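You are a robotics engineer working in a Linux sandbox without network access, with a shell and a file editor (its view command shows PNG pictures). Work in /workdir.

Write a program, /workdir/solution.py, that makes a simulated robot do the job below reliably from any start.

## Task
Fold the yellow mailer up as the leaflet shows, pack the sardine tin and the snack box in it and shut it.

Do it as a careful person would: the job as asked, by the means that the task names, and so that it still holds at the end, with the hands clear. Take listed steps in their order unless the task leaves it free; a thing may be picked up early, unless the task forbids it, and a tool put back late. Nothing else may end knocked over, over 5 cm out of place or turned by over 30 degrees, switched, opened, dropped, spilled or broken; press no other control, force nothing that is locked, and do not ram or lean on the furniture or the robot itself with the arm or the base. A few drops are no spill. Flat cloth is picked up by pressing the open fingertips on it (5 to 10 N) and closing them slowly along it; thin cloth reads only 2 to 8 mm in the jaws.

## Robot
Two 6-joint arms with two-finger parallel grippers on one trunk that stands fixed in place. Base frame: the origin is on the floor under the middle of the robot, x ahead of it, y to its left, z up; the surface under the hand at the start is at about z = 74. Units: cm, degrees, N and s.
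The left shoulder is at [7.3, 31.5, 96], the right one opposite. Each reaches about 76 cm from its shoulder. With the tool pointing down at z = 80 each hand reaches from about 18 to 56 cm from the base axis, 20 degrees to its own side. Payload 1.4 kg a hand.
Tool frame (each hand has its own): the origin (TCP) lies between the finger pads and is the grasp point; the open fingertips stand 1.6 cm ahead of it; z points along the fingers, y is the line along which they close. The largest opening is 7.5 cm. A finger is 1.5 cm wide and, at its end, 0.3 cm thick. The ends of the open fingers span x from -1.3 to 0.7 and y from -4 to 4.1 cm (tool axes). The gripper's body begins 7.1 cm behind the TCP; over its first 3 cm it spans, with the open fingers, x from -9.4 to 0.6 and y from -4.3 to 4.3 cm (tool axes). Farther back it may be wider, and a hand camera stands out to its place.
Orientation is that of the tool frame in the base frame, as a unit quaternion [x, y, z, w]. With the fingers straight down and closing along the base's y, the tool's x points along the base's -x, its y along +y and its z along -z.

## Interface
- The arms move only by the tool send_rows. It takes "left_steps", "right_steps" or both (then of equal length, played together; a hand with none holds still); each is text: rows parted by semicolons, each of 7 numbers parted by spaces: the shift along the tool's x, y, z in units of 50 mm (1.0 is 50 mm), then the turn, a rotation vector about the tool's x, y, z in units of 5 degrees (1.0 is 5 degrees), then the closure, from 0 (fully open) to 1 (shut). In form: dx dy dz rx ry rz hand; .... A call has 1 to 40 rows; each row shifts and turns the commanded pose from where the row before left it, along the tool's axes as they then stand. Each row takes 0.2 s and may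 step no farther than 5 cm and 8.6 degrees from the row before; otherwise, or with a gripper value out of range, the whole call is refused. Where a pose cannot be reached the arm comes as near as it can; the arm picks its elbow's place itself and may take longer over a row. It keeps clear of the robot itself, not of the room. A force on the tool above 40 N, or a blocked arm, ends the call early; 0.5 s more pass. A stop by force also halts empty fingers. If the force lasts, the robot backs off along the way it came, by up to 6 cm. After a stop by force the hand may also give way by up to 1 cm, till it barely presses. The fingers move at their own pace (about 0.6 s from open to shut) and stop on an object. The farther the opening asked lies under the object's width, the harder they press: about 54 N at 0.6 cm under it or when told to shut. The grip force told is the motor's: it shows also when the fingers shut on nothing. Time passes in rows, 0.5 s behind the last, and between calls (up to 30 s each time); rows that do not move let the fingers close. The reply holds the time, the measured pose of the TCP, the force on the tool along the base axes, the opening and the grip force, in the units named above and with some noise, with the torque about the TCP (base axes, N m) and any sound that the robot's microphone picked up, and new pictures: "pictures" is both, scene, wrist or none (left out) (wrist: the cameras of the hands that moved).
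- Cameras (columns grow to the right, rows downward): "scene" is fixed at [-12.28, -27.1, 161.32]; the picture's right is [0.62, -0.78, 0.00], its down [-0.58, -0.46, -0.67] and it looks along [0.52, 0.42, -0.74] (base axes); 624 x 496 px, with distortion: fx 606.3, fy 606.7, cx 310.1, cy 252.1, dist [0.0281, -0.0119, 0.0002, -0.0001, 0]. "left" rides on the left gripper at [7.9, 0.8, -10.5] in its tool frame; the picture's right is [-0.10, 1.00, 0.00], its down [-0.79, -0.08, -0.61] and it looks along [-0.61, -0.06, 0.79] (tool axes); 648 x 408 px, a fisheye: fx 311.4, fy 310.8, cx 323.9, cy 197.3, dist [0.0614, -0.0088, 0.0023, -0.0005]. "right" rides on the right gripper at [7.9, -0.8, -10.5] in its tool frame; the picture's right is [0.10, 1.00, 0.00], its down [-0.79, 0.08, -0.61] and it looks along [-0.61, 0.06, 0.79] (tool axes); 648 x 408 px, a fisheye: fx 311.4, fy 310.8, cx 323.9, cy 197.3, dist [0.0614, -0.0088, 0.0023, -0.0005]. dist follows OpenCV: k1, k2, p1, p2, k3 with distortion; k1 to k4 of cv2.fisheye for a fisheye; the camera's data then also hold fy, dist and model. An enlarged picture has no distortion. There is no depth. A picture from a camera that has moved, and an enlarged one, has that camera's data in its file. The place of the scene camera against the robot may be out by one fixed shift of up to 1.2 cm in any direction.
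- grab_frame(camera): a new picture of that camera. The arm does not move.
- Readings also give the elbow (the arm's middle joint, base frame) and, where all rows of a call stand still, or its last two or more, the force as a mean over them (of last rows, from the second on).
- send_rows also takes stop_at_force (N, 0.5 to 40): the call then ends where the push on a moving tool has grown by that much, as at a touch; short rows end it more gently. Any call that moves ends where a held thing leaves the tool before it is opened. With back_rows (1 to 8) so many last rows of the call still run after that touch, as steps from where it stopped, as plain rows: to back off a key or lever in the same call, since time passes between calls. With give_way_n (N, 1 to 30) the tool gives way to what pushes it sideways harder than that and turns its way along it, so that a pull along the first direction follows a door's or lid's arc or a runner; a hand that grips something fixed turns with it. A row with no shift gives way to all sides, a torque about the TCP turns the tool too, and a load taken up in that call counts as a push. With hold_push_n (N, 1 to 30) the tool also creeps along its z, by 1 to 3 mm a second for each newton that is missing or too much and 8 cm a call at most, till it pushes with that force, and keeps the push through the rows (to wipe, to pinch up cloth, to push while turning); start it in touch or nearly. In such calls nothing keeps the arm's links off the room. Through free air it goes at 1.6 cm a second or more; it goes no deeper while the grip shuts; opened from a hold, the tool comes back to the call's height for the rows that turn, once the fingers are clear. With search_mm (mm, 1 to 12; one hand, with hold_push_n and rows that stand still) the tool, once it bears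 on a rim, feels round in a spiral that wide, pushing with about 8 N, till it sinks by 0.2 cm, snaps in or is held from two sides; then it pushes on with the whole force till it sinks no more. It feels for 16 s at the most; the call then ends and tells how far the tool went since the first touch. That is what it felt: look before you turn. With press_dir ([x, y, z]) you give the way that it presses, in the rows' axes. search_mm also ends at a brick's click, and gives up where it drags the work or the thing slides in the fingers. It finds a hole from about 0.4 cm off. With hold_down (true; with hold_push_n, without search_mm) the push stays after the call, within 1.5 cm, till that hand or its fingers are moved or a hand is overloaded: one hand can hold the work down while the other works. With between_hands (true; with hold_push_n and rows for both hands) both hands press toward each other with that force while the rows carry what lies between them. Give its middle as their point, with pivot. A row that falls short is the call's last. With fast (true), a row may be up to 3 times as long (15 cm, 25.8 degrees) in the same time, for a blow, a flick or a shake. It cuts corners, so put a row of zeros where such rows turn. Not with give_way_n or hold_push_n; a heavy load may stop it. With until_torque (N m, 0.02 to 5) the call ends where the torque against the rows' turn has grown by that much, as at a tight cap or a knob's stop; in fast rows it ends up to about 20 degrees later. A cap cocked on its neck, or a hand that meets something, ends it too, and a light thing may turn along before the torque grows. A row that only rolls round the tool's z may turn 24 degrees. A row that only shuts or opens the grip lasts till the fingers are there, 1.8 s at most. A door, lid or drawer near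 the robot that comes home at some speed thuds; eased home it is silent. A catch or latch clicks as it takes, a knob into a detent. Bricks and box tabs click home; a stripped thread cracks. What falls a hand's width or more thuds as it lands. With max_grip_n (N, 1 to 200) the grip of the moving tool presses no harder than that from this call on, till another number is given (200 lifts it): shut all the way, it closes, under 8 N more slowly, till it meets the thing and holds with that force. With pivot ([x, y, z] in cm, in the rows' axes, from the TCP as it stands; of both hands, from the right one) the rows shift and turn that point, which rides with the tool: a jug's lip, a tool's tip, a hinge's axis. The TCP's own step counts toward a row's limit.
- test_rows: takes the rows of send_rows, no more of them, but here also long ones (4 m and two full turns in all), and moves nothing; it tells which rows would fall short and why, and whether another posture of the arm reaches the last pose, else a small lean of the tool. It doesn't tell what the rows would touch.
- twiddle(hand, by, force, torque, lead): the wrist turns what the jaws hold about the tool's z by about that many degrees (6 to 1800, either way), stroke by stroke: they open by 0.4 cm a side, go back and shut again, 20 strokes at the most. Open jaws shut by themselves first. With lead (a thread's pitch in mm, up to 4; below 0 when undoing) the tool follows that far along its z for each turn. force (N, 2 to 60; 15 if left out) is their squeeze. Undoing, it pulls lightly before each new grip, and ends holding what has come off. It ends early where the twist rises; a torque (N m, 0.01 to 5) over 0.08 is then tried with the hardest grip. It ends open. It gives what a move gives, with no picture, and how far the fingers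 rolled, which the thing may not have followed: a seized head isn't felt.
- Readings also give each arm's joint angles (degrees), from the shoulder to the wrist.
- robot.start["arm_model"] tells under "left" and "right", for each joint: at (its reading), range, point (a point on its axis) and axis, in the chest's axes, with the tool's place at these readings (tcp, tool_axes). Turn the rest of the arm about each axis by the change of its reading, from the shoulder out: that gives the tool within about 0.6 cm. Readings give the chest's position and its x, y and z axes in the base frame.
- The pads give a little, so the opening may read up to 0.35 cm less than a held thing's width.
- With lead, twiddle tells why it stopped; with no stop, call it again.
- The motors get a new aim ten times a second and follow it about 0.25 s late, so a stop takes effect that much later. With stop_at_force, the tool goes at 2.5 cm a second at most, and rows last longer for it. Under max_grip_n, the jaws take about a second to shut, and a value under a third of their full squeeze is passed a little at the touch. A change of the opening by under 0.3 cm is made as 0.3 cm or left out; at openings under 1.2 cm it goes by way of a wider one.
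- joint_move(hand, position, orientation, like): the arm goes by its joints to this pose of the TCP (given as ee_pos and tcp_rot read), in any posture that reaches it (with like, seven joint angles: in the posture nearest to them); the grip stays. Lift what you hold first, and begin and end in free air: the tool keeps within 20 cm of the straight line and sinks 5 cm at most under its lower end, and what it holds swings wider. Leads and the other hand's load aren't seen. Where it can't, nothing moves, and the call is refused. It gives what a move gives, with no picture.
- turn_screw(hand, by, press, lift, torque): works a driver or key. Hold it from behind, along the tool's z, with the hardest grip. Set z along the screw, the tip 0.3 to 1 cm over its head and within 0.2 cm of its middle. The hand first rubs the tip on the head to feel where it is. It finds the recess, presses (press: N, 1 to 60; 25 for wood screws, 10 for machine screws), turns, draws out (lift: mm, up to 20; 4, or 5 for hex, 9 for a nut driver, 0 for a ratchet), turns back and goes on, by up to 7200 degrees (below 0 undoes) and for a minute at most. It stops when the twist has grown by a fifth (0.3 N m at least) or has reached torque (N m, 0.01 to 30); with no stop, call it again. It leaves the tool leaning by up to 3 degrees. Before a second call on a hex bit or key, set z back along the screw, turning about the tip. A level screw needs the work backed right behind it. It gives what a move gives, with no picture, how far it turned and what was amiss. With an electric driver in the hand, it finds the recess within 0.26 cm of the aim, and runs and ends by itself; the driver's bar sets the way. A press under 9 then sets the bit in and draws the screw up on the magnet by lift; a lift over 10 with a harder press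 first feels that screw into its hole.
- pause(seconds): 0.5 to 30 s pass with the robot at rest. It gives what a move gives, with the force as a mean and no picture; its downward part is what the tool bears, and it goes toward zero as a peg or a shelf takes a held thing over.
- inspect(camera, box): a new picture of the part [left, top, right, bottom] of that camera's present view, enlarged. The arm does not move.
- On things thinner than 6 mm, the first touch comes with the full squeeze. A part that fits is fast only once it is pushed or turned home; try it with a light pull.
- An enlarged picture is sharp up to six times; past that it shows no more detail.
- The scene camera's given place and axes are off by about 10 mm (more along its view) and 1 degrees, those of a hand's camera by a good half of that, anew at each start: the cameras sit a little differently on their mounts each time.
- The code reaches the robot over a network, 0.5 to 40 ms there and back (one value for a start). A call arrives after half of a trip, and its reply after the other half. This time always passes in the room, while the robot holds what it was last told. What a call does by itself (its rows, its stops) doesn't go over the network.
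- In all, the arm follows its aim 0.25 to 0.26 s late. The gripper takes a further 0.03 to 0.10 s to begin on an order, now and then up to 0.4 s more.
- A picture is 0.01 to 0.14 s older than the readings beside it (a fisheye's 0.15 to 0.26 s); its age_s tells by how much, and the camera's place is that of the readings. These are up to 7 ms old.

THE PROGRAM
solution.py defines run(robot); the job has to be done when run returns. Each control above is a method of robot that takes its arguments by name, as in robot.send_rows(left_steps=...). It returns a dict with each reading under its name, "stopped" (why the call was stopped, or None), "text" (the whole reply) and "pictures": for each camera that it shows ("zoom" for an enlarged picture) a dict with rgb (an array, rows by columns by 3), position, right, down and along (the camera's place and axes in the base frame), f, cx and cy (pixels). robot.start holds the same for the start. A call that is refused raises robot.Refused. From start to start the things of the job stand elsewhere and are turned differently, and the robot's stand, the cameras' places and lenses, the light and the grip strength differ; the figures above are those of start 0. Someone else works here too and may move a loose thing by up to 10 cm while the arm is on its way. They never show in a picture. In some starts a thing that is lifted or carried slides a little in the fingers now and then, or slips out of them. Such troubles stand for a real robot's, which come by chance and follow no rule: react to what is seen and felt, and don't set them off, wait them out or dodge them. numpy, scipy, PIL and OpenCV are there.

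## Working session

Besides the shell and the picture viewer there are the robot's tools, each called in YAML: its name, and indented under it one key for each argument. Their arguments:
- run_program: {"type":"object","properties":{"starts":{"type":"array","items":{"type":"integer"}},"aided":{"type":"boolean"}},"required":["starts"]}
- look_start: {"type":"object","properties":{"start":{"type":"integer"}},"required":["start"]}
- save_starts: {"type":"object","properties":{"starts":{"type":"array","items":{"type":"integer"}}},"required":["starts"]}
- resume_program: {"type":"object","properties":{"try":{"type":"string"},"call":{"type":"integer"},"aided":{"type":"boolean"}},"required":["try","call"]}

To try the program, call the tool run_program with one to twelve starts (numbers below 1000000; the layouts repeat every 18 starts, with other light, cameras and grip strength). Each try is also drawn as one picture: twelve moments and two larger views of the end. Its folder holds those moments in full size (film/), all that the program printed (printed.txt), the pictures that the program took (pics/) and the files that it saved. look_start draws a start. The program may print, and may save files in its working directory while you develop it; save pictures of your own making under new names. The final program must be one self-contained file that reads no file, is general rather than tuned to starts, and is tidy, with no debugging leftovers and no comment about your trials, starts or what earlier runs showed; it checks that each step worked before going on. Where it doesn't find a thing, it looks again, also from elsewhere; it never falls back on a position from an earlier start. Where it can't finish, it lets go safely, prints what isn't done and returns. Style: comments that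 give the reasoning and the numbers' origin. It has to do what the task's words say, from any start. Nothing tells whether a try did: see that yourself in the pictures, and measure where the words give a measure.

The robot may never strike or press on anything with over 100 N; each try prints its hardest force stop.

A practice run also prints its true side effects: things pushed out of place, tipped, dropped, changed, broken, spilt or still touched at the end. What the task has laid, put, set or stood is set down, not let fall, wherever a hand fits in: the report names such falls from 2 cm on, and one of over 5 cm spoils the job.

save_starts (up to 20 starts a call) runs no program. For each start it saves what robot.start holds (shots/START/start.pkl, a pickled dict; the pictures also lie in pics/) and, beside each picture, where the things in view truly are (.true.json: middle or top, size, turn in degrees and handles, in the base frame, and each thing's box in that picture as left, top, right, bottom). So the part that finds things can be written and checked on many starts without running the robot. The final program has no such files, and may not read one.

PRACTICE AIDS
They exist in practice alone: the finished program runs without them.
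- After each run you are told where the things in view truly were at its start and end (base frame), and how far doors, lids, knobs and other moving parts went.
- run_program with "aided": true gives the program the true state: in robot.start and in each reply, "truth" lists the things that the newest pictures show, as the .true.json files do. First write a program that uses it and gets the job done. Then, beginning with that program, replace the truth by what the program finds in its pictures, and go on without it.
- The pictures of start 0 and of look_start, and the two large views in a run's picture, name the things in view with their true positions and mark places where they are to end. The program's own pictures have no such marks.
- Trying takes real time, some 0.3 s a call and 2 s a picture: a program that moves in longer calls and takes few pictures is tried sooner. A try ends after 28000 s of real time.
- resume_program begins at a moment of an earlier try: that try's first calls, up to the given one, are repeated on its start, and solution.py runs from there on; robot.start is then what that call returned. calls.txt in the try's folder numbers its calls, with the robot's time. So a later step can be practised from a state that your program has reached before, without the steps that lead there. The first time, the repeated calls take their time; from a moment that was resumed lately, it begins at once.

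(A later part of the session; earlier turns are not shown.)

run_program:
  starts: [32,34,35,41,39,48]
  aided: true

```text
start 32: the program ran to its end; ended at 561 s after 553 calls; force stops 0; side effects: none; picture: runs/084_start32/film.png
truly, at the start (base frame, cm): yellow mailer middle [42.3, -24.5, 74.1], turned -81.0 degrees; sardine tin middle [32.7, 20.1, 75.0], turned -96.0 degrees; yellow mailer inside top [42.7, -24.5, 74.3], turned -81.0 degrees; snack box middle [64.4, -41.6, 75.0], turned -166.0 degrees; yellow mailer right front ear middle [35.2, -38.5, 74.1], turned to -0.0 degrees (shut 90.0, open 0.0); yellow mailer front wall middle [33.2, -26.0, 74.1], turned to 0.0 degrees (shut 90.0, open 0.0); yellow mailer left inner wall middle [39.1, -4.4, 74.1], turned to 0.0 degrees (shut 90.0, open 0.0); yellow mailer left front ear middle [31.3, -13.4, 74.1], turned to -0.0 degrees (shut 90.0, open 0.0); yellow mailer left wall top middle [39.7, -7.7, 74.1], turned to 0.0 degrees (shut 90.0, open 0.0); yellow mailer right outer wall middle [44.4, -37.9, 74.1], turned to 0.0 degrees (shut 90.0, open 0.0); yellow mailer right wall top middle [44.9, -41.3, 74.1], turned to 0.0 degrees (shut 90.0, open 0.0); yellow mailer left outer wall middle [40.2, -11.2, 74.1], turned to 0.0 degrees (shut 90.0, open 0.0); yellow mailer right inner wall middle [45.5, -44.7, 74.1], turned to 0.0 degrees (shut 90.0, open 0.0); yellow mailer right back ear middle [53.3, -35.7, 74.1], turned to 0.0 degrees (shut 90.0, open 0.0); yellow mailer left back ear middle [49.4, -10.5, 74.1], turned to 0.0 degrees (shut 90.0, open 0.0); yellow mailer back wall middle [51.5, -23.1, 74.1], turned to -0.0 degrees (shut 90.0, open 0.0)
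truly, at the end (base frame, cm): yellow mailer middle [42.3, -24.5, 74.1], turned -81.0 degrees; sardine tin middle [39.8, 47.3, 75.0], turned 1.0 degrees; yellow mailer inside top [42.7, -24.5, 74.3], turned -81.0 degrees; snack box middle [64.4, -41.6, 75.0], turned -166.0 degrees; yellow mailer right front ear middle [35.2, -38.5, 74.1], turned to -0.0 degrees (shut 90.0, open 0.0); yellow mailer front wall middle [33.2, -26.0, 74.1], turned to 0.0 degrees (shut 90.0, open 0.0); yellow mailer right outer wall middle [44.4, -37.9, 74.1], turned to 0.0 degrees (shut 90.0, open 0.0); yellow mailer right wall top middle [44.9, -41.3, 74.1], turned to 0.0 degrees (shut 90.0, open 0.0); yellow mailer right inner wall middle [45.5, -44.7, 74.1], turned to 0.0 degrees (shut 90.0, open 0.0); tomato paste can middle [50.2, 42.0, 78.3], turned -83.0 degrees; saltine stack middle [50.2, 33.2, 78.3], turned -83.0 degrees; yellow mailer right back ear middle [53.3, -35.7, 74.1], turned to 0.0 degrees (shut 90.0, open 0.0); yellow mailer left front ear middle [31.3, -13.4, 74.1], turned to -0.0 degrees (shut 90.0, open 0.0); yellow mailer back wall middle [51.5, -23.1, 74.1], turned to -0.0 degrees (shut 90.0, open 0.0); saltine stack middle [59.0, 42.0, 78.3], turned -97.0 degrees; salsa jar middle [59.0, 33.2, 78.0], turned -97.0 degrees
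truly, parts that move: yellow mailer right front ear turns from 90 (shut) to 0 (open) degrees: -0 at the start, -0 to -0 on the way, -0 at the end; yellow mailer front wall turns from 90 (shut) to 0 (open) degrees: 0 at the start, 0 to 0 on the way, 0 at the end; yellow mailer left inner wall turns from 90 (shut) to 0 (open) degrees: 0 at the start, 0 to 0 on the way, 0 at the end; yellow mailer left front ear turns from 90 (shut) to 0 (open) degrees: -0 at the start, -0 to -0 on the way, -0 at the end; yellow mailer left wall top turns from 90 (shut) to 0 (open) degrees: 0 at the start, 0 to 0 on the way, 0 at the end; yellow mailer right outer wall turns from 90 (shut) to 0 (open) degrees: 0 at the start, 0 to 0 on the way, 0 at the end; yellow mailer right wall top turns from 90 (shut) to 0 (open) degrees: 0 at the start, 0 to 0 on the way, 0 at the end; yellow mailer left outer wall turns from 90 (shut) to 0 (open) degrees: 0 at the start, 0 to 0 on the way, 0 at the end
Trying to lay the snack box aside: the snack box can't be got hold of.
Trying to lay the snack box aside: the snack box can't be got hold of.
Trying to lay the snack box aside: the snack box can't be got hold of.
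Trying to lay the snack box aside: the snack box can't be got hold of.
Trying to lay the snack box aside: the snack box can't be got hold of.
Trying to lay the snack box aside: the snack box can't be got hold of.

start 34: the program ran to its end; ended at 1012 s after 707 calls; force stops 0; side effects: none; picture: runs/084_start34/film.png
truly, at the start (base frame, cm): yellow mailer middle [31.9, 8.2, 74.1], turned -116.0 degrees; sardine tin middle [52.9, 29.9, 75.0], turned -66.0 degrees; yellow mailer inside top [32.3, 8.1, 74.3], turned -116.0 degrees; snack box middle [56.2, -22.5, 75.0], turned 56.0 degrees; yellow mailer right back ear middle [34.6, -7.2, 74.1], turned to 0.0 degrees (shut 90.0, open 0.0); yellow mailer right wall top middle [24.5, -7.0, 74.1], turned to 0.0 degrees (shut 90.0, open 0.0); yellow mailer right outer wall middle [26.0, -3.9, 74.1], turned to 0.0 degrees (shut 90.0, open 0.0); yellow mailer right inner wall middle [23.0, -10.1, 74.1], turned to 0.0 degrees (shut 90.0, open 0.0); tomato paste can middle [45.2, 57.0, 78.3], turned -83.0 degrees; yellow mailer right lid wing middle [43.5, -10.3, 74.1], turned to 0.0 degrees (shut 90.0, open 0.0); saltine stack middle [45.2, 48.2, 78.3], turned -83.0 degrees; yellow mailer back wall middle [40.3, 4.2, 74.1], turned to -0.0 degrees (shut 90.0, open 0.0); yellow mailer right front ear middle [18.1, 0.8, 74.1], turned to -0.0 degrees (shut 90.0, open 0.0); yellow mailer lid middle [48.5, 0.2, 74.1], turned to -0.0 degrees (shut 90.0, open 0.0); saltine stack middle [54.0, 57.0, 78.3], turned -97.0 degrees; yellow mailer front wall middle [23.6, 12.3, 74.1], turned to 0.0 degrees (shut 90.0, open 0.0)
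truly, at the end (base frame, cm): saltine stack middle [45.2, 48.2, 78.3], turned -83.0 degrees; drying sachet pack middle [49.2, -51.0, 79.2], turned -83.0 degrees; tomato paste can middle [45.2, 57.0, 78.3], turned -83.0 degrees; salsa jar middle [54.0, 48.2, 78.0], turned -97.0 degrees; yellow mailer right wall top middle [39.9, -11.6, 80.5], turned to 89.2 degrees (shut 90.0, open 0.0); yellow mailer right outer wall middle [39.9, -11.9, 77.3], turned to 89.6 degrees (shut 90.0, open 0.0); yellow mailer right inner wall middle [39.9, -11.2, 77.4], turned to 90.2 degrees (shut 90.0, open 0.0); bag clip pack middle [57.2, -48.5, 79.2], turned -86.0 degrees; saltine stack middle [54.0, 57.0, 78.3], turned -97.0 degrees; yellow mailer left wall top middle [41.8, 8.4, 80.5], turned to 90.0 degrees (shut 90.0, open 0.0); yellow mailer left front ear middle [38.3, 8.7, 77.2], turned to 89.5 degrees (shut 90.0, open 0.0); yellow mailer left outer wall middle [41.8, 8.7, 77.3], turned to 89.6 degrees (shut 90.0, open 0.0); yellow mailer left inner wall middle [41.7, 8.0, 77.3], turned to 89.3 degrees (shut 90.0, open 0.0); yellow mailer left lid wing middle [41.7, 7.5, 77.9], turned to 91.6 degrees (shut 90.0, open 0.0); tomato paste can middle [62.8, 48.2, 78.3], turned -97.0 degrees; yellow mailer lid middle [40.9, -1.6, 80.2], turned to 91.1 degrees (shut 90.0, open 0.0)
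truly, parts that move: yellow mailer right back ear turns from 90 (shut) to 0 (open) degrees: 0 at the start, -10.6 to 153 on the way, 89.6 at the end; yellow mailer right wall top turns from 90 (shut) to 0 (open) degrees: 0 at the start, -0.3 to 89.6 on the way, 89.2 at the end; yellow mailer right outer wall turns from 90 (shut) to 0 (open) degrees: 0 at the start, 0 to 90.4 on the way, 89.6 at the end; yellow mailer right inner wall turns from 90 (shut) to 0 (open) degrees: 0 at the start, -0.3 to 108 on the way, 90.2 at the end; yellow mailer right lid wing turns from 90 (shut) to 0 (open) degrees: 0 at the start, 0 to 159.9 on the way, 93.6 at the end; yellow mailer back wall turns from 90 (shut) to 0 (open) degrees: -0 at the start, -0.2 to 141 on the way, 91.1 at the end; yellow mailer right front ear turns from 90 (shut) to 0 (open) degrees: -0 at the start, -0.3 to 159.4 on the way, 89.5 at the end; yellow mailer lid turns from 90 (shut) to 0 (open) degrees: -0 at the start, -4.3 to 91.1 on the way, 91.1 at the end
Trying to raise the front wall: stopped in row 11 (left hand): the held thing left the tool; the commanded pose is now the measured one.

start 35: the program ran to its end; ended at 1223 s after 843 calls; force stops 0; side effects: none; picture: runs/084_start35/film.png
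truly, at the start (base frame, cm): yellow mailer middle [42.3, -5.6, 74.1], turned -123.0 degrees; sardine tin middle [36.1, 34.5, 75.0], turned 97.0 degrees; yellow mailer inside top [42.6, -5.8, 74.3], turned -123.0 degrees; snack box middle [49.1, -30.4, 75.2], turned -89.0 degrees; yellow mailer left front ear middle [41.4, 10.1, 74.1], turned to -0.0 degrees (shut 90.0, open 0.0); yellow mailer front wall middle [34.5, -0.6, 74.1], turned to 0.0 degrees (shut 90.0, open 0.0); drying sachet pack middle [54.2, -51.0, 79.2], turned -83.0 degrees; yellow mailer left outer wall middle [49.6, 5.8, 74.1], turned to 0.0 degrees (shut 90.0, open 0.0); crossbar middle [50.2, -70.0, 75.2], turned -90.0 degrees; yellow mailer left wall top middle [51.4, 8.7, 74.1], turned to 0.0 degrees (shut 90.0, open 0.0); yellow mailer left inner wall middle [53.3, 11.6, 74.1], turned to 0.0 degrees (shut 90.0, open 0.0); yellow mailer right front ear middle [27.7, -11.4, 74.1], turned to -0.0 degrees (shut 90.0, open 0.0); bag clip pack middle [62.2, -48.5, 79.2], turned -86.0 degrees; yellow mailer left back ear middle [56.9, 0.2, 74.1], turned to 0.0 degrees (shut 90.0, open 0.0); yellow mailer right outer wall middle [35.0, -17.0, 74.1], turned to -0.0 degrees (shut 90.0, open 0.0); yellow mailer back wall middle [50.1, -10.6, 74.1], turned to 0.0 degrees (shut 90.0, open 0.0)
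truly, at the end (base frame, cm): yellow mailer middle [25.9, -0.8, 74.1], turned -107.0 degrees; sardine tin middle [26.6, -1.4, 75.3], turned -108.0 degrees; yellow mailer inside top [26.3, -0.9, 74.3], turned -107.0 degrees; snack box middle [27.2, -0.7, 77.3], turned 71.0 degrees; saltine stack middle [50.2, 48.2, 78.3], turned -83.0 degrees; yellow mailer right lid wing middle [25.6, -10.9, 86.0], turned to 76.1 degrees (shut 90.0, open 0.0); yellow mailer left lid wing middle [31.1, 7.1, 86.0], turned to 93.0 degrees (shut 90.0, open 0.0); yellow mailer right wall top middle [22.9, -10.4, 80.4], turned to 94.0 degrees (shut 90.0, open 0.0); yellow mailer left wall top middle [28.8, 8.8, 80.5], turned to 89.5 degrees (shut 90.0, open 0.0); tomato paste can middle [50.2, 57.0, 78.3], turned -83.0 degrees; drying sachet pack middle [54.2, -51.0, 79.2], turned -83.0 degrees; yellow mailer right outer wall middle [22.8, -10.7, 77.3], turned to 89.6 degrees (shut 90.0, open 0.0); yellow mailer left outer wall middle [28.9, 9.1, 77.3], turned to 89.6 degrees (shut 90.0, open 0.0); yellow mailer right inner wall middle [23.0, -10.0, 77.3], turned to 85.4 degrees (shut 90.0, open 0.0); yellow mailer left inner wall middle [28.7, 8.4, 77.4], turned to 89.9 degrees (shut 90.0, open 0.0); yellow mailer right front ear middle [19.7, -9.3, 77.2], turned to 89.5 degrees (shut 90.0, open 0.0)
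truly, parts that move: yellow mailer left front ear turns from 90 (shut) to 0 (open) degrees: -0 at the start, -0 to 159.3 on the way, 89.5 at the end; yellow mailer front wall turns from 90 (shut) to 0 (open) degrees: 0 at the start, 0 to 112.1 on the way, 89.9 at the end; yellow mailer left outer wall turns from 90 (shut) to 0 (open) degrees: 0 at the start, 0 to 90.4 on the way, 89.6 at the end; yellow mailer left wall top turns from 90 (shut) to 0 (open) degrees: 0 at the start, 0 to 98.5 on the way, 89.5 at the end; yellow mailer left inner wall turns from 90 (shut) to 0 (open) degrees: 0 at the start, 0 to 107.8 on the way, 89.9 at the end; yellow mailer right front ear turns from 90 (shut) to 0 (open) degrees: -0 at the start, -0 to 156.3 on the way, 89.5 at the end; yellow mailer left back ear turns from 90 (shut) to 0 (open) degrees: 0 at the start, -1.2 to 156.4 on the way, 89.5 at the end; yellow mailer right outer wall turns from 90 (shut) to 0 (open) degrees: -0 at the start, -0 to 90.4 on the way, 89.6 at the end
Trying to pack the sardine tin: the sardine tin is not in the mailer.
Trying to shut the lid: stopped in row 3 (left hand): the held thing left the tool; the commanded pose is now the measured one.
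Trying to shut the lid: stopped in row 1 (left hand): the held thing left the tool; the commanded pose is now the measured one.
Trying to shut the lid: stopped in row 4 (left hand): the held thing left the tool; the commanded pose is now the measured one.
Trying to shut the lid: stopped in row 1 (left hand): the held thing left the tool; the commanded pose is now the measured one.
Trying to shut the lid: stopped in row 1 (left hand): the held thing left the tool; the commanded pose is now the measured one.
Trying to shut the lid: stopped in row 3 (left hand): the held thing left the tool; the commanded pose is now the measured one.

start 41: the program ran to its end; ended at 1009 s after 701 calls; force stops 0; side effects: none; picture: runs/084_start41/film.png
truly, at the start (base frame, cm): yellow mailer middle [33.3, -17.0, 74.1], turned -127.0 degrees; sardine tin middle [49.4, 14.5, 75.0], turned 140.0 degrees; yellow mailer inside top [33.7, -17.2, 74.3], turned -127.0 degrees; snack box middle [70.7, -37.0, 75.0], turned 70.0 degrees; yellow mailer right back ear middle [33.1, -32.7, 74.1], turned to 0.0 degrees (shut 90.0, open 0.0); yellow mailer right outer wall middle [25.3, -27.8, 74.1], turned to 0.0 degrees (shut 90.0, open 0.0); yellow mailer right wall top middle [23.2, -30.6, 74.1], turned to 0.0 degrees (shut 90.0, open 0.0); yellow mailer right inner wall middle [21.2, -33.4, 74.1], turned to 0.0 degrees (shut 90.0, open 0.0); yellow mailer right lid wing middle [41.3, -37.3, 74.1], turned to 0.0 degrees (shut 90.0, open 0.0); yellow mailer back wall middle [40.8, -22.5, 74.1], turned to -0.0 degrees (shut 90.0, open 0.0); tomato paste can middle [50.2, 42.0, 78.3], turned -83.0 degrees; saltine stack middle [50.2, 33.2, 78.3], turned -83.0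 degrees; yellow mailer right front ear middle [18.4, -21.7, 74.1], turned to -0.0 degrees (shut 90.0, open 0.0); yellow mailer lid middle [48.1, -28.0, 74.1], turned to -0.0 degrees (shut 90.0, open 0.0); yellow mailer front wall middle [25.9, -11.4, 74.1], turned to 0.0 degrees (shut 90.0, open 0.0); yellow mailer tuck flap middle [55.2, -33.2, 74.1], turned to -0.0 degrees (shut 90.0, open 0.0)
truly, at the end (base frame, cm): tomato paste can middle [50.2, 42.0, 78.3], turned -83.0 degrees; saltine stack middle [50.2, 33.2, 78.3], turned -83.0 degrees; yellow mailer right wall top middle [39.6, -11.7, 80.5], turned to 90.1 degrees (shut 90.0, open 0.0); saltine stack middle [59.0, 42.0, 78.3], turned -97.0 degrees; salsa jar middle [59.0, 33.2, 78.0], turned -97.0 degrees; yellow mailer right outer wall middle [39.6, -12.0, 77.3], turned to 89.6 degrees (shut 90.0, open 0.0); yellow mailer right inner wall middle [39.7, -11.3, 77.3], turned to 89.3 degrees (shut 90.0, open 0.0); yellow mailer left wall top middle [42.7, 8.1, 80.5], turned to 90.3 degrees (shut 90.0, open 0.0); yellow mailer left outer wall middle [42.7, 8.4, 77.3], turned to 89.6 degrees (shut 90.0, open 0.0); yellow mailer left inner wall middle [42.6, 7.7, 77.3], turned to 89.0 degrees (shut 90.0, open 0.0); yellow mailer left lid wing middle [42.6, 7.1, 77.9], turned to 93.8 degrees (shut 90.0, open 0.0); storage caddy middle [56.2, 59.5, 77.0], turned -90.0 degrees; tomato paste can middle [67.8, 33.2, 78.3], turned -97.0 degrees; salsa jar middle [67.8, 42.0, 78.0], turned -83.0 degrees; drying sachet pack middle [54.2, -66.0, 79.2], turned -83.0 degrees; yellow mailer lid middle [41.2, -1.8, 80.2], turned to 91.1 degrees (shut 90.0, open 0.0)
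truly, parts that move: yellow mailer right back ear turns from 90 (shut) to 0 (open) degrees: 0 at the start, -12.6 to 162.8 on the way, 89.6 at the end; yellow mailer right outer wall turns from 90 (shut) to 0 (open) degrees: 0 at the start, 0 to 90.4 on the way, 89.6 at the end; yellow mailer right wall top turns from 90 (shut) to 0 (open) degrees: 0 at the start, 0 to 90.8 on the way, 90.1 at the end; yellow mailer right inner wall turns from 90 (shut) to 0 (open) degrees: 0 at the start, 0 to 109 on the way, 89.3 at the end; yellow mailer right lid wing turns from 90 (shut) to 0 (open) degrees: 0 at the start, 0 to 161.5 on the way, 95.2 at the end; yellow mailer back wall turns from 90 (shut) to 0 (open) degrees: -0 at the start, -0.4 to 142 on the way, 91.1 at the end; yellow mailer right front ear turns from 90 (shut) to 0 (open) degrees: -0 at the start, -0 to 156.8 on the way, 89.5 at the end; yellow mailer lid turns from 90 (shut) to 0 (open) degrees: -0 at the start, -4.3 to 91.2 on the way, 91.1 at the end
Trying to shut the lid: stopped in row 1 (left hand): the held thing left the tool; the commanded pose is now the measured one.

start 39: the program ran to its end; ended at 967 s after 655 calls; force stops 0; side effects: none; picture: runs/084_start39/film.png
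truly, at the start (base frame, cm): yellow mailer middle [28.6, -4.1, 74.1], turned -79.0 degrees; sardine tin middle [58.8, 21.6, 75.0], turned 63.0 degrees; yellow mailer inside top [28.9, -4.1, 74.3], turned -79.0 degrees; snack box middle [46.9, -27.2, 75.0], turned 46.0 degrees; tomato paste can middle [45.2, 52.0, 78.3], turned -83.0 degrees; saltine stack middle [45.2, 43.2, 78.3], turned -83.0 degrees; saltine stack middle [54.0, 52.0, 78.3], turned -97.0 degrees; salsa jar middle [54.0, 43.2, 78.0], turned -97.0 degrees; storage caddy middle [51.2, 69.5, 77.0], turned -90.0 degrees; salsa jar middle [62.8, 52.0, 78.0], turned -83.0 degrees; tomato paste can middle [62.8, 43.2, 78.3], turned -97.0 degrees; drying sachet pack middle [49.2, -56.0, 79.2], turned -83.0 degrees; yellow mailer right inner wall middle [32.5, -24.2, 74.1], turned to 0.0 degrees (shut 90.0, open 0.0); yellow mailer right wall top middle [31.9, -20.8, 74.1], turned to 0.0 degrees (shut 90.0, open 0.0); yellow mailer left inner wall middle [24.6, 15.9, 74.1], turned to 0.0 degrees (shut 90.0, open 0.0); bag clip pack middle [57.2, -53.5, 79.2], turned -86.0 degrees
truly, at the end (base frame, cm): yellow mailer middle [41.9, -19.8, 74.1], turned -90.0 degrees; sardine tin middle [40.1, -3.5, 75.0], turned -90.0 degrees; yellow mailer inside top [42.3, -19.8, 74.3], turned -90.0 degrees; snack box middle [34.0, 56.9, 75.0], turned -2.0 degrees; yellow mailer right wall top middle [42.0, -29.8, 80.5], turned to 89.8 degrees (shut 90.0, open 0.0); yellow mailer right lid wing middle [48.1, -31.3, 86.5], turned to 5.0 degrees (shut 90.0, open 0.0); saltine stack middle [45.9, 44.3, 78.3], turned -83.0 degrees; yellow mailer right front ear middle [38.6, -29.8, 77.2], turned to 89.5 degrees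 (shut 90.0, open 0.0); yellow mailer right outer wall middle [42.0, -30.1, 77.3], turned to 89.6 degrees (shut 90.0, open 0.0); yellow mailer right inner wall middle [42.0, -29.4, 77.4], turned to 89.5 degrees (shut 90.0, open 0.0); tomato paste can middle [45.8, 52.2, 78.3], turned -82.0 degrees; yellow mailer right back ear middle [45.4, -29.8, 77.2], turned to 89.5 degrees (shut 90.0, open 0.0); yellow mailer tuck flap middle [48.3, -19.7, 95.2], turned to -0.1 degrees (shut 90.0, open 0.0); yellow mailer front wall middle [35.8, -19.8, 77.3], turned to 90.4 degrees (shut 90.0, open 0.0); salsa jar middle [54.0, 43.2, 78.0], turned -97.0 degrees; yellow mailer lid middle [48.2, -19.7, 86.4], turned to -0.2 degrees (shut 90.0, open 0.0)
truly, parts that move: yellow mailer right inner wall turns from 90 (shut) to 0 (open) degrees: 0 at the start, -0.2 to 110 on the way, 89.5 at the end; yellow mailer right wall top turns from 90 (shut) to 0 (open) degrees: 0 at the start, -0.1 to 90.1 on the way, 89.8 at the end; yellow mailer left inner wall turns from 90 (shut) to 0 (open) degrees: 0 at the start, 0 to 106.4 on the way, 90.2 at the end; yellow mailer right outer wall turns from 90 (shut) to 0 (open) degrees: 0 at the start, 0 to 90.4 on the way, 89.6 at the end; yellow mailer right front ear turns from 90 (shut) to 0 (open) degrees: -0 at the start, -0.2 to 158.1 on the way, 89.5 at the end; yellow mailer right back ear turns from 90 (shut) to 0 (open) degrees: 0 at the start, -12.2 to 155 on the way, 89.5 at the end; yellow mailer left wall top turns from 90 (shut) to 0 (open) degrees: 0 at the start, 0 to 98.5 on the way, 89.2 at the end; yellow mailer left back ear turns from 90 (shut) to 0 (open) degrees: 0 at the start, -1.2 to 156.3 on the way, 89.5 at the end
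Trying to raise the front wall: stopped in row 10 (left hand): the held thing left the tool; the commanded pose is now the measured one.
Trying to pack the sardine tin: the sardine tin is not in the mailer.
Trying to pack the sardine tin: the left arm can't reach there.
Trying to pack the sardine tin: the left arm can't reach there.
Trying to pack the sardine tin: the left arm can't reach there.
Trying to pack the sardine tin: the left arm can't reach there.
Trying to pack the sardine tin: the left arm can't reach there.

start 48: the program ran to its end; ended at 956 s after 659 calls; force stops 0; side effects: none; picture: runs/084_start48/film.png
truly, at the start (base frame, cm): yellow mailer middle [33.7, -1.3, 74.1], turned -67.0 degrees; sardine tin middle [43.9, 23.3, 75.2], turned 142.0 degrees; yellow mailer inside top [34.1, -1.2, 74.3], turned -67.0 degrees; snack box middle [55.3, -25.0, 75.0], turned 114.0 degrees; yellow mailer left back ear middle [37.1, 14.0, 74.1], turned to 0.0 degrees (shut 90.0, open 0.0); yellow mailer left lid wing middle [46.2, 16.6, 74.1], turned to -0.0 degrees (shut 90.0, open 0.0); yellow mailer left wall top middle [27.0, 14.3, 74.1], turned to -0.0 degrees (shut 90.0, open 0.0); yellow mailer left outer wall middle [28.4, 11.1, 74.1], turned to -0.0 degrees (shut 90.0, open 0.0); yellow mailer left inner wall middle [25.6, 17.4, 74.1], turned to -0.0 degrees (shut 90.0, open 0.0); yellow mailer back wall middle [42.3, 2.4, 74.1], turned to -0.0 degrees (shut 90.0, open 0.0); yellow mailer lid middle [50.7, 6.0, 74.1], turned to -0.0 degrees (shut 90.0, open 0.0); yellow mailer left front ear middle [20.2, 6.7, 74.1], turned to -0.0 degrees (shut 90.0, open 0.0); yellow mailer tuck flap middle [58.7, 9.5, 74.1],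 turned to -0.0 degrees (shut 90.0, open 0.0); saltine stack middle [45.2, 43.2, 78.3], turned -83.0 degrees; yellow mailer front wall middle [25.2, -5.0, 74.1], turned to 0.0 degrees (shut 90.0, open 0.0); drying sachet pack middle [49.2, -56.0, 79.2], turned -83.0 degrees
truly, at the end (base frame, cm): saltine stack middle [45.2, 43.2, 78.3], turned -83.0 degrees; tomato paste can middle [45.2, 52.0, 78.3], turned -83.0 degrees; salsa jar middle [54.0, 43.2, 78.0], turned -97.0 degrees; saltine stack middle [54.0, 52.0, 78.3], turned -97.0 degrees; drying sachet pack middle [49.2, -56.0, 79.2], turned -83.0 degrees; yellow mailer right wall top middle [40.3, -13.7, 80.5], turned to 90.0 degrees (shut 90.0, open 0.0); yellow mailer right outer wall middle [40.3, -14.0, 77.3], turned to 89.6 degrees (shut 90.0, open 0.0); yellow mailer right inner wall middle [40.4, -13.3, 77.4], turned to 89.4 degrees (shut 90.0, open 0.0); tomato paste can middle [62.8, 43.2, 78.3], turned -97.0 degrees; bag clip pack middle [57.2, -53.5, 79.2], turned -86.0 degrees; yellow mailer left wall top middle [43.3, 6.1, 80.5], turned to 89.1 degrees (shut 90.0, open 0.0); yellow mailer left outer wall middle [43.3, 6.5, 77.3], turned to 89.6 degrees (shut 90.0, open 0.0); yellow mailer left lid wing middle [43.2, 5.2, 77.9], turned to 93.5 degrees (shut 90.0, open 0.0); salsa jar middle [62.8, 52.0, 78.0], turned -83.0 degrees; yellow mailer lid middle [41.8, -3.8, 80.2], turned to 91.1 degrees (shut 90.0, open 0.0); yellow mailer front wall middle [35.7, -2.9, 77.3], turned to 89.3 degrees (shut 90.0, open 0.0)
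truly, parts that move: yellow mailer left back ear turns from 90 (shut) to 0 (open) degrees: 0 at the start, -1.3 to 156.3 on the way, 89.6 at the end; yellow mailer left lid wing turns from 90 (shut) to 0 (open) degrees: -0 at the start, -0 to 159.8 on the way, 93.5 at the end; yellow mailer left wall top turns from 90 (shut) to 0 (open) degrees: -0 at the start, -0 to 98.6 on the way, 89.1 at the end; yellow mailer left outer wall turns from 90 (shut) to 0 (open) degrees: -0 at the start, -0 to 90.4 on the way, 89.6 at the end; yellow mailer left inner wall turns from 90 (shut) to 0 (open) degrees: -0 at the start, -0 to 109.4 on the way, 90.2 at the end; yellow mailer back wall turns from 90 (shut) to 0 (open) degrees: -0 at the start, -0.1 to 141.6 on the way, 91.1 at the end; yellow mailer lid turns from 90 (shut) to 0 (open) degrees: -0 at the start, -4.1 to 91.2 on the way, 91.1 at the end; yellow mailer left front ear turns from 90 (shut) to 0 (open) degrees: -0 at the start, -0 to 161.6 on the way, 89.5 at the end
```

```bash
cd /workdir; dev/sm 084 34 41 48 35 39 | cut -c1-140 | awk '!s[$0]++' | head -90
```

```text
== 34
== 41
== 48
== 35
== 39/workdir/dev/lg: line 3: printf: 084: invalid octal number
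ls: cannot access '/workdir/runs/000_start34': No such file or directory
awk: fatal: cannot open file `/log.txt' for reading: No such file or directory
/workdir/dev/lg: line 3: printf: 084: invalid octal number
ls: cannot access '/workdir/runs/000_start41': No such file or directory
awk: fatal: cannot open file `/log.txt' for reading: No such file or directory
/workdir/dev/lg: line 3: printf: 084: invalid octal number
ls: cannot access '/workdir/runs/000_start48': No such file or directory
awk: fatal: cannot open file `/log.txt' for reading: No such file or directory
/workdir/dev/lg: line 3: printf: 084: invalid octal number
ls: cannot access '/workdir/runs/000_start35': No such file or directory
awk: fatal: cannot open file `/log.txt' for reading: No such file or directory
/workdir/dev/lg: line 3: printf: 084: invalid octal number
ls: cannot access '/workdir/runs/000_start39': No such file or directory
awk: fatal: cannot open file `/log.txt' for reading: No such file or directory
```

```bash
cd /workdir; sed -i 's/printf %03d \$1/printf %03d $((10#$1))/; s/printf "%03d" \$1/printf %03d $((10#$1))/' dev/lg; cat dev/lg; dev/sm 84 34 41 48 35 39 | cut -c1-140 | awk '!s[$0]++' | head -90
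```

```text
#!/bin/bash
# lg try start [from-call [to-call]]
f=$(ls -d /workdir/runs/$(printf %03d $((10#$1)))_start$2)/log.txt
awk -v a=${3:-0} -v b=${4:-99999} '/^#/{n=substr($1,2)+0} n>=a&&n<=b' $f | grep -vE '^#[0-9]+ (survey|rest):' | grep -vE '^\s+(~|\^|File "solution|try:)' | cut -c1-${W:-190}
== 34
  STRAY 1 0.59 0.6
SURVEY [4, 4] rms 0.51 err [-0.18 -0.26] -0.5 cpu 1
ROOM {'far': 69, 'left': 46, 'right': -39}
  STRAY 1 0.63 0.3
  STRAY 1 0.52 0.3
SURVEY [9, 10] rms 0.75 err [-0.34  0.05] -0.5 cpu 2
  STRAY 1 0.54 0.3
TROUBLE raise the front wall | stopped in row 11 (left hand): the held thing left the tool; the commanded pose is now the measured one ['rai
  STRAY 3 0.1 0.2
  STRAY 1 0.61 0.3
  MEASURE err(-0.20,0.10,-0.5) prior(0.7,0.2,-1) front 74>74.4/67.4 218 0.98
  STRAY 3 0.19 0.1
  MEASURE err(-0.30,0.13,-0.5) prior(-0.2,0.1,-0) front 74>71.8/67.4 237 0.96
  STRAY 3 0.12 0.5
  STRAY 1 0.51 0.6
  STRAY 1 0.68 0.7
  STRAY 1 0.76 0.3
  STRAY 3 0.26 0.3
  MEASURE err(0.02,0.16,0.5) prior(1.3,-0.6,-18) front 72>71.8/66.8 145 0.84
  STRAY 3 0.08 0.4
  STRAY 3 0.22 0.5
  MEASURE err(-0.05,-0.12,0.4) prior(1.3,0.4,-7) front 72>71.8/66.7 146 0.98
  STRAY 1 0.54 0.4
  STRAY 1 0.6 0.4
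  STRAY 1 0.6 0.2
  STRAY 1 0.67 0.4
  STRAY 1 0.79 0.4
  STRAY 1 0.56 0.6
  STRAY 1 0.58 0.8
SHOWN 35
  STRAY 1 0.65 0.6
SHOWN 38
  STRAY 1 0.53 0.3
  STRAY 1 0.72 0.2
  STRAY 1 0.73 0.5
  MEASURE err(-0.09,0.24,-0.1) prior(0.2,0.0,-1) lid -0>1.5/0.4 tuck 0>8.6/0.4 125 0.64
DONE
END rW94 t 1012
== 41
  STRAY 1 0.53 0.6
SURVEY [4, 4] rms 0.59 err [-0.94 -0.5 ] 1.2 cpu 1
ROOM {'far': 68, 'left': 28, 'right': -52}
  STRAY 1 0.6 0.7
SURVEY [10, 10] rms 0.83 err [-0.45  0.87] 0.3 cpu 2
  STRAY 1 0.61 0.7
  STRAY 1 0.69 0.8
  STRAY 1 0.53 0.5
  STRAY 1 0.58 0.6
SHOWN 33
SHOWN 41
  STRAY 1 0.52 0.6
  STRAY 1 0.56 0.4
  MEASURE err(-0.16,0.19,1.0) prior(0.2,-0.0,-1) lid 0>2.6/0.2 tuck 0>5.9/0.1 143 0.72
TROUBLE shut the lid | stopped in row 1 (left hand): the held thing left the tool; the commanded pose is now the measured one ['shut:1377', 
  STRAY 1 0.55 0.6
END lW94 rW95 t 1009
== 48
SURVEY [4, 4] rms 0.82 err [-0.93  0.98] 1.4 cpu 1
ROOM {'far': 67, 'left': 37, 'right': -42}
SURVEY [10, 10] rms 0.93 err [0.41 2.04] 2.2 cpu 2
SHOWN 34
SHOWN 37
  STRAY 1 0.52 0.4
END lW94 rW94 t 956
== 35
SURVEY [4, 4] rms 0.53 err [0.29 0.95] 1.3 cpu 1
ROOM {'far': 69, 'left': 51, 'right': -37}
SURVEY [10, 10] rms 0.74 err [ 0.85 -0.24] 0.7 cpu 2
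  STRAY 1 0.5 0.6
  MEASURE err(0.07,0.11,0.0) prior(0.2,0.2,-0) front 37>56.0/63.2 167 0.95
  MEASURE err(-0.07,0.16,-0.1) prior(0.1,0.1,0) front 56>56.0/63.2 164 0.93
TROUBLE pack the sardine tin | the sardine tin is not in the mailer ['pack:1594']
SHOWN 22
SHOWN 42
  MEASURE err(-0.15,-0.11,0.3) prior(-0.5,-0.1,0) right wing 93>93.5/76.3 100 0.62
  MEASURE err(0.00,-0.04,1.2) prior(-0.2,-0.0,1) lid 1>5.0/0.8 tuck 41>41.0/42.3 66 0.53
TROUBLE shut the lid | stopped in row 3 (left hand): the held thing left the tool; the commanded pose is now the measured one ['shut:1377', 
  STRAY 1 0.74 1.7
  STRAY 1 0.6 1.8
  MEASURE err(-0.33,-0.03,0.2) prior(2.8,0.1,3) lid 50>12.5/8.6 tuck 60>60.0/45.5 66 0.52
  STRAY 1 0.59 1.7
  STRAY 3 0.18 0.3
  MEASURE err(-0.06,0.16,-0.4) prior(-0.2,-0.0,0) lid 12>13.4/8.5 tuck 60>60.0/45.5 58 0.45
  STRAY 3 0.22 0.7
  MEASURE err(-0.22,0.01,-0.6) prior(2.3,0.1,1) lid 50>13.6/8.9 tuck 60>60.0/45.5 65 0.49
  MEASURE err(-0.13,-0.04,-0.9) prior(-0.0,-0.0,0) lid 14>13.5/8.9 tuck 60>60.0/45.5 70 0.5
TROUBLE shut the lid | stopped in row 4 (left hand): the held thing left the tool; the commanded pose is now the measured one ['shut:1377', 
  STRAY 3 0.11 0.6
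  MEASURE err(-0.07,-0.18,-1.6) prior(0.9,1.3,-4) lid 50>15.5/11.0 tuck 60>32.0/48.1 54 0.44
```

```bash
cd /workdir; dev/lg 84 34 | grep -n -B4 -A3 'STRAY 3' | head -60 | cut -c1-170
```

```text
129-#237 raise_front_wall:1149 t331 L(-7.4,3.2,1.3) o1.9 | BW2 FW93 dM(-0.7,0.0,-0)t2 stopped in row 11 (left hand): the held thing left the tool; the commanded pose is n
130-TROUBLE raise the front wall | stopped in row 11 (left hand): the held thing left the tool; the commanded pose is now the measured one ['raise_front_wall:1149', 'go:9
131-#237 withdraw:1648 t331 L(-7.4,3.2,1.3) o1.9 | BW2 FW93 dM(-0.7,0.0,-0)t2
132-#238 withdraw:1648 t333 L(-4.0,3.1,10.4)e(0.2,0.0,-0.9) o1.9 | BW4 FW74 dM(2.3,-0.2,-0)t20
133:  STRAY 3 0.1 0.2
134-#242 locate:1018 t340 R(-9.9,-2.5,20.7)e(-0.3,-0.1,0.4) o7.49 | FW48 dM(7.2,3.7,-1)
135-  STRAY 1 0.61 0.3
136-  MEASURE err(-0.26,0.17,0.2) prior(-7.1,-3.9,1) front 23>48.0/47.5 187 0.97 
--
146-SAVED 5 258
147-#259 locate:1018 t377 R(-10.1,-3.1,20.4)e(-0.4,-0.5,0.1) o7.49 | FW67 dM(0.2,-0.1,0)
148-#260 locate:1018 t378 R(-10.0,-3.0,20.4)e(-0.4,-0.4,0.1) o7.49 | FW67 dM(0.2,-0.1,0)
149-#261 locate:1018 t378 R(-9.5,-2.5,20.3) o7.49 | FW67 dM(0.2,-0.1,0)
150:  STRAY 3 0.19 0.1
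151-  MEASURE err(-0.30,0.13,-0.5) prior(-0.2,0.1,-0) front 74>71.8/67.4 237 0.96 
152:  STRAY 3 0.12 0.5
153-#267 drag:1043 t386 L(3.2,13.7,9.2)F(-4,3,0) o0.0 | FW67 dM(0.3,-0.1,0)
154-  STRAY 1 0.51 0.6
155-#268 drag:1043 t389 R(2.9,-14.0,9.1)e(-0.1,-0.5,0.1)F(10,-5,0) o0.0 | FW67 dM(0.3,-0.1,0)
--
169-  STRAY 1 0.76 0.3
170-#283 locate:1018 t410 R(-3.5,-10.0,20.6)e(0.1,-0.6,0.4)F(-5,-3,-2) o7.49 | FW67 dM(-1.5,0.2,18)
171-#284 locate:1018 t412 R(-3.5,-10.0,20.7)e(0.1,-0.6,0.4) o7.49 | FW67 dM(-1.5,0.2,18)
172-#285 locate:1018 t412 R(-3.5,-9.2,20.1) o7.49 | FW67 dM(-1.5,0.2,18)
173:  STRAY 3 0.26 0.3
174-  MEASURE err(0.02,0.16,0.5) prior(1.3,-0.6,-18) front 72>71.8/66.8 145 0.84 
175:  STRAY 3 0.08 0.4
176-#291 drag:1043 t420 L(3.0,13.4,9.0) o0.0 | FW67 dM(-0.0,-0.2,-1)
177-#292 drag:1043 t422 R(2.9,-13.7,8.9)F(-7,-1,0) o0.0 | FW67 dM(-0.0,-0.2,-1)
178-#293 drag:1044 t423 L(3.1,13.4,1.1) o0.0 R(3.0,-13.7,0.7)e(0.0,-0.2,-0.3) o0.0 |  dM(-0.0,-0.2,-1)
--
183-#298 drag:1056 t428 L(4.0,13.8,0.3)e(1.0,0.3,0.0)F(-4,2,8) o0.0 R(2.8,-14.1,0.3)e(-0.2,-0.6,-0.0)F(3,3,8) o0.0 |  dM(-0.6,-0.5,5)
184-#299 drag:1056 t429 L(2.6,13.9,0.3)e(-0.4,0.4,-0.0)F(-5,1,10) o0.0 R(2.7,-13.9,0.3)e(-0.3,-0.4,-0.0)F(5,2,7) o0.0 |  dM(-1.2,-0.6,7)
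185-#300 drag:1057 t431 L(2.8,13.8,0.4)e(-0.2,0.3,0.1) o0.0 R(2.8,-14.1,0.4)e(-0.2,-0.6,0.1) o0.0 |  dM(-1.2,-0.6,7)
186-#301 drag:1058 t432 L(3.0,13.8,9.0)F(-5,1,-0) o0.0 R(2.9,-13.8,9.3)e(-0.1,-0.3,0.3) o0.0 |  dM(-1.2,-0.6,7)
187:  STRAY 3 0.22 0.5
188-#306 locate:1018 t440 R(-3.7,-9.3,20.4) o7.49 | FW67 dM(-1.2,-0.6,7)
189-  MEASURE err(-0.05,-0.12,0.4) prior(1.3,0.4,-7) front 72>71.8/66.7 146 0.98 
190-  STRAY 1 0.54 0.4
```

```bash
cd /workdir; dev/lg 84 39 | awk '/SAVED 11/{f=1} f' | grep -v STRAY | head -40 | cut -c1-190
```

```text
SAVED 11 501
#502 carry:1112 t773 R(-6.1,-4.8,2.8)e(-0.3,-0.2,-0.2) o0.22 | BW89 FW90 rW5 dM(-0.2,-0.3,1)t1
#503 carry:1114 t774 R(-6.3,-4.7,2.8)e(-0.4,-0.1,-0.2) o0.22 | BW89 FW90 rW5 dM(-0.4,-0.3,-0)t1
#504 carry:1115 t774 R(-6.2,-4.7,2.5)e(-0.4,-0.2,-0.0) o0.22 | BW89 FW90 rW5 dM(-0.3,-0.3,1)
#505 carry:1115 t775 R(-6.1,-4.6,2.5) o0.22 | BW89 FW90 rW5 dM(-0.1,-0.2,1)
#506 carry:1115 t776 R(-6.0,-4.6,2.6) o0.22 | BW89 FW90 rW5 dM(0.0,-0.1,1)
#507 let_go:1104 t777 R(-5.8,-4.6,2.6) o0.22 | BW89 FW90 rW5 dM(0.2,-0.1,1)
#508 jaws t778 R(-5.7,-4.5,2.6) o2.81 | BW89 FW90 rW5 dM(0.2,-0.1,1)
#509 let_go:1108 t779 R(-5.8,-12.2,11.4) o2.81 | BW89 FW90 rW5 dM(0.2,-0.1,1)
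#511 locate:1018 t783 L(-5.1,8.5,20.4) o7.51 | BW89 FW90 rW5 dM(0.2,-0.1,1)
  MEASURE err(-0.12,0.10,-0.1) prior(-0.2,0.1,-1) lid 0>0.7/0.0 118 0.62 
#515 pick:1511 t788 L(-11.5,50.3,12.2)e(-0.2,0.1,0.6) o7.51 | rW5 dM(0.1,-0.1,0)
#518 pick:1511 t790 L(-9.8,50.4,6.8)e(-0.2,0.1,0.7) o7.51 | rW5 dM(0.1,-0.1,0)
#519 pick:1511 t791 L(-9.8,50.3,6.7)e(-0.3,0.0,0.6) o7.51 | rW5 dM(0.1,-0.1,0)
#520 pick:1511 t792 L(-9.7,50.2,6.0) o7.51 | rW5 dM(0.1,-0.1,0)
#523 pick:1520 t794 L(-8.0,50.1,3.9) o7.51 | rW5 dM(0.1,-0.1,0)
#524 pick:1520 t795 L(-7.9,50.2,3.9) o7.51 | rW5 dM(0.1,-0.1,0)
#525 pick:1520 t796 L(-8.0,50.2,3.9) o7.51 | rW5 dM(0.1,-0.1,0)
#526 pick:1521 t797 L(-7.3,50.7,1.7)e(0.7,0.4,1.2)F(-5,-2,8) o7.48 | rW5 dM(0.1,-0.1,0)
#527 pick:1521 t798 L(-7.3,50.6,1.7)e(0.7,0.3,1.1)F(-6,-4,12) o7.48 | rW5 dM(0.1,-0.1,0)
#528 pick:1521 t798 L(-7.3,50.6,1.5)e(0.6,0.4,1.0)F(-5,-2,18) o7.48 | rW5 dM(0.1,-0.1,0)
#530 jaws t801 L(-6.8,50.7,1.4)e(1.1,0.4,0.8)F(-4,-2,16) o5.56 | rW5 dM(0.1,-0.1,0)
#531 deliver:1539 t808 L(-0.1,0.8,6.5)e(-0.1,0.8,-2.5)F(-6,9,0) o5.56 | BW89 FW90 rW5 dM(2.1,-13.7,0) sar[40.1, -2.3, 80.0],-91
#532 deliver:1540 t809 L(-0.1,0.8,6.5)e(-0.1,0.8,-2.5) o5.56 | BW89 FW90 rW5 dM(2.1,-13.7,0)
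#533 deliver:1540 t809 L(-0.2,0.5,7.2)e(-0.2,0.5,-1.8)F(-7,7,-2) o5.56 | BW89 FW90 rW5 dM(2.1,-13.8,0)
#534 deliver:1540 t810 L(0.0,0.1,8.6)e(0.0,0.1,-0.4) o5.56 | BW89 FW90 rW5 dM(2.1,-14.0,0) sar[40.4, -2.8, 82.0],-91
#535 deliver:1541 t812 L(0.4,-0.6,3.0)e(0.4,-0.6,1.3)F(3,-6,1) o5.56 | BW90 FW90 rW5 dM(2.0,-15.4,1) sar[40.7, -3.8, 76.2],-93
#536 deliver:1541 t812 L(0.2,-0.1,2.1)e(0.2,-0.1,0.4)F(-4,5,1) o5.54 | BW90 FW90 rW5 dM(1.9,-15.4,1)
#537 deliver:1541 t813 L(0.3,-0.2,2.1)e(0.3,-0.2,0.4) o5.54 | BW90 FW90 rW5 dM(2.0,-15.4,1)
#538 deliver:1542 t814 L(-0.0,-0.2,1.8)e(-0.0,-0.2,1.2)F(1,-1,10) o5.54 | BW90 FW90 rW5 dM(2.0,-15.4,1)
#539 jaws t816 L(-0.1,-0.3,1.7)e(-0.1,-0.3,1.1)F(1,-1,8) o6.32 | BW90 FW90 rW5 dM(1.9,-15.4,1)t2 sar[40.3, -3.5, 75.0],-90
#540 release:1530 t817 L(-0.2,0.1,7.7)e(-0.2,0.1,-0.9) o6.32 | BW90 FW90 rW5 dM(1.9,-15.4,1)
#541 pack:1591 t819 L(-2.0,26.7,13.8)e(0.0,-0.3,-0.2) o3.02 | FW90 rW5 dM(1.9,-15.4,1)
#542 locate:1018 t821 L(-5.1,8.5,20.1) o7.51 | rW5 dM(1.9,-15.4,1)
  MEASURE err(-0.04,0.31,0.7) prior(-1.6,15.4,-1) lid 1>1.4/-0.2 159 0.63 
TROUBLE pack the sardine tin | the sardine tin is not in the mailer ['pack:1594']
#546 locate:1018 t828 L(-4.6,8.6,20.2)F(-5,7,-2) o7.51 | FW90 rW5 dM(0.0,-0.3,-1)
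  MEASURE err(0.03,-0.03,0.5) prior(-0.0,0.3,1) lid 1>0.6/-0.2 125 0.66 
#550 pick:1511 t835 L(-1.3,20.7,10.4)e(0.1,-0.5,-0.1) o7.51 | BW90 FW90 rW5 dM(-0.0,0.0,-1)
#553 pick:1511 t837 L(-1.7,18.8,5.4)e(-0.2,-0.2,-0.2) o7.51 | BW90 FW90 rW5 dM(-0.0,0.0,-1)
```

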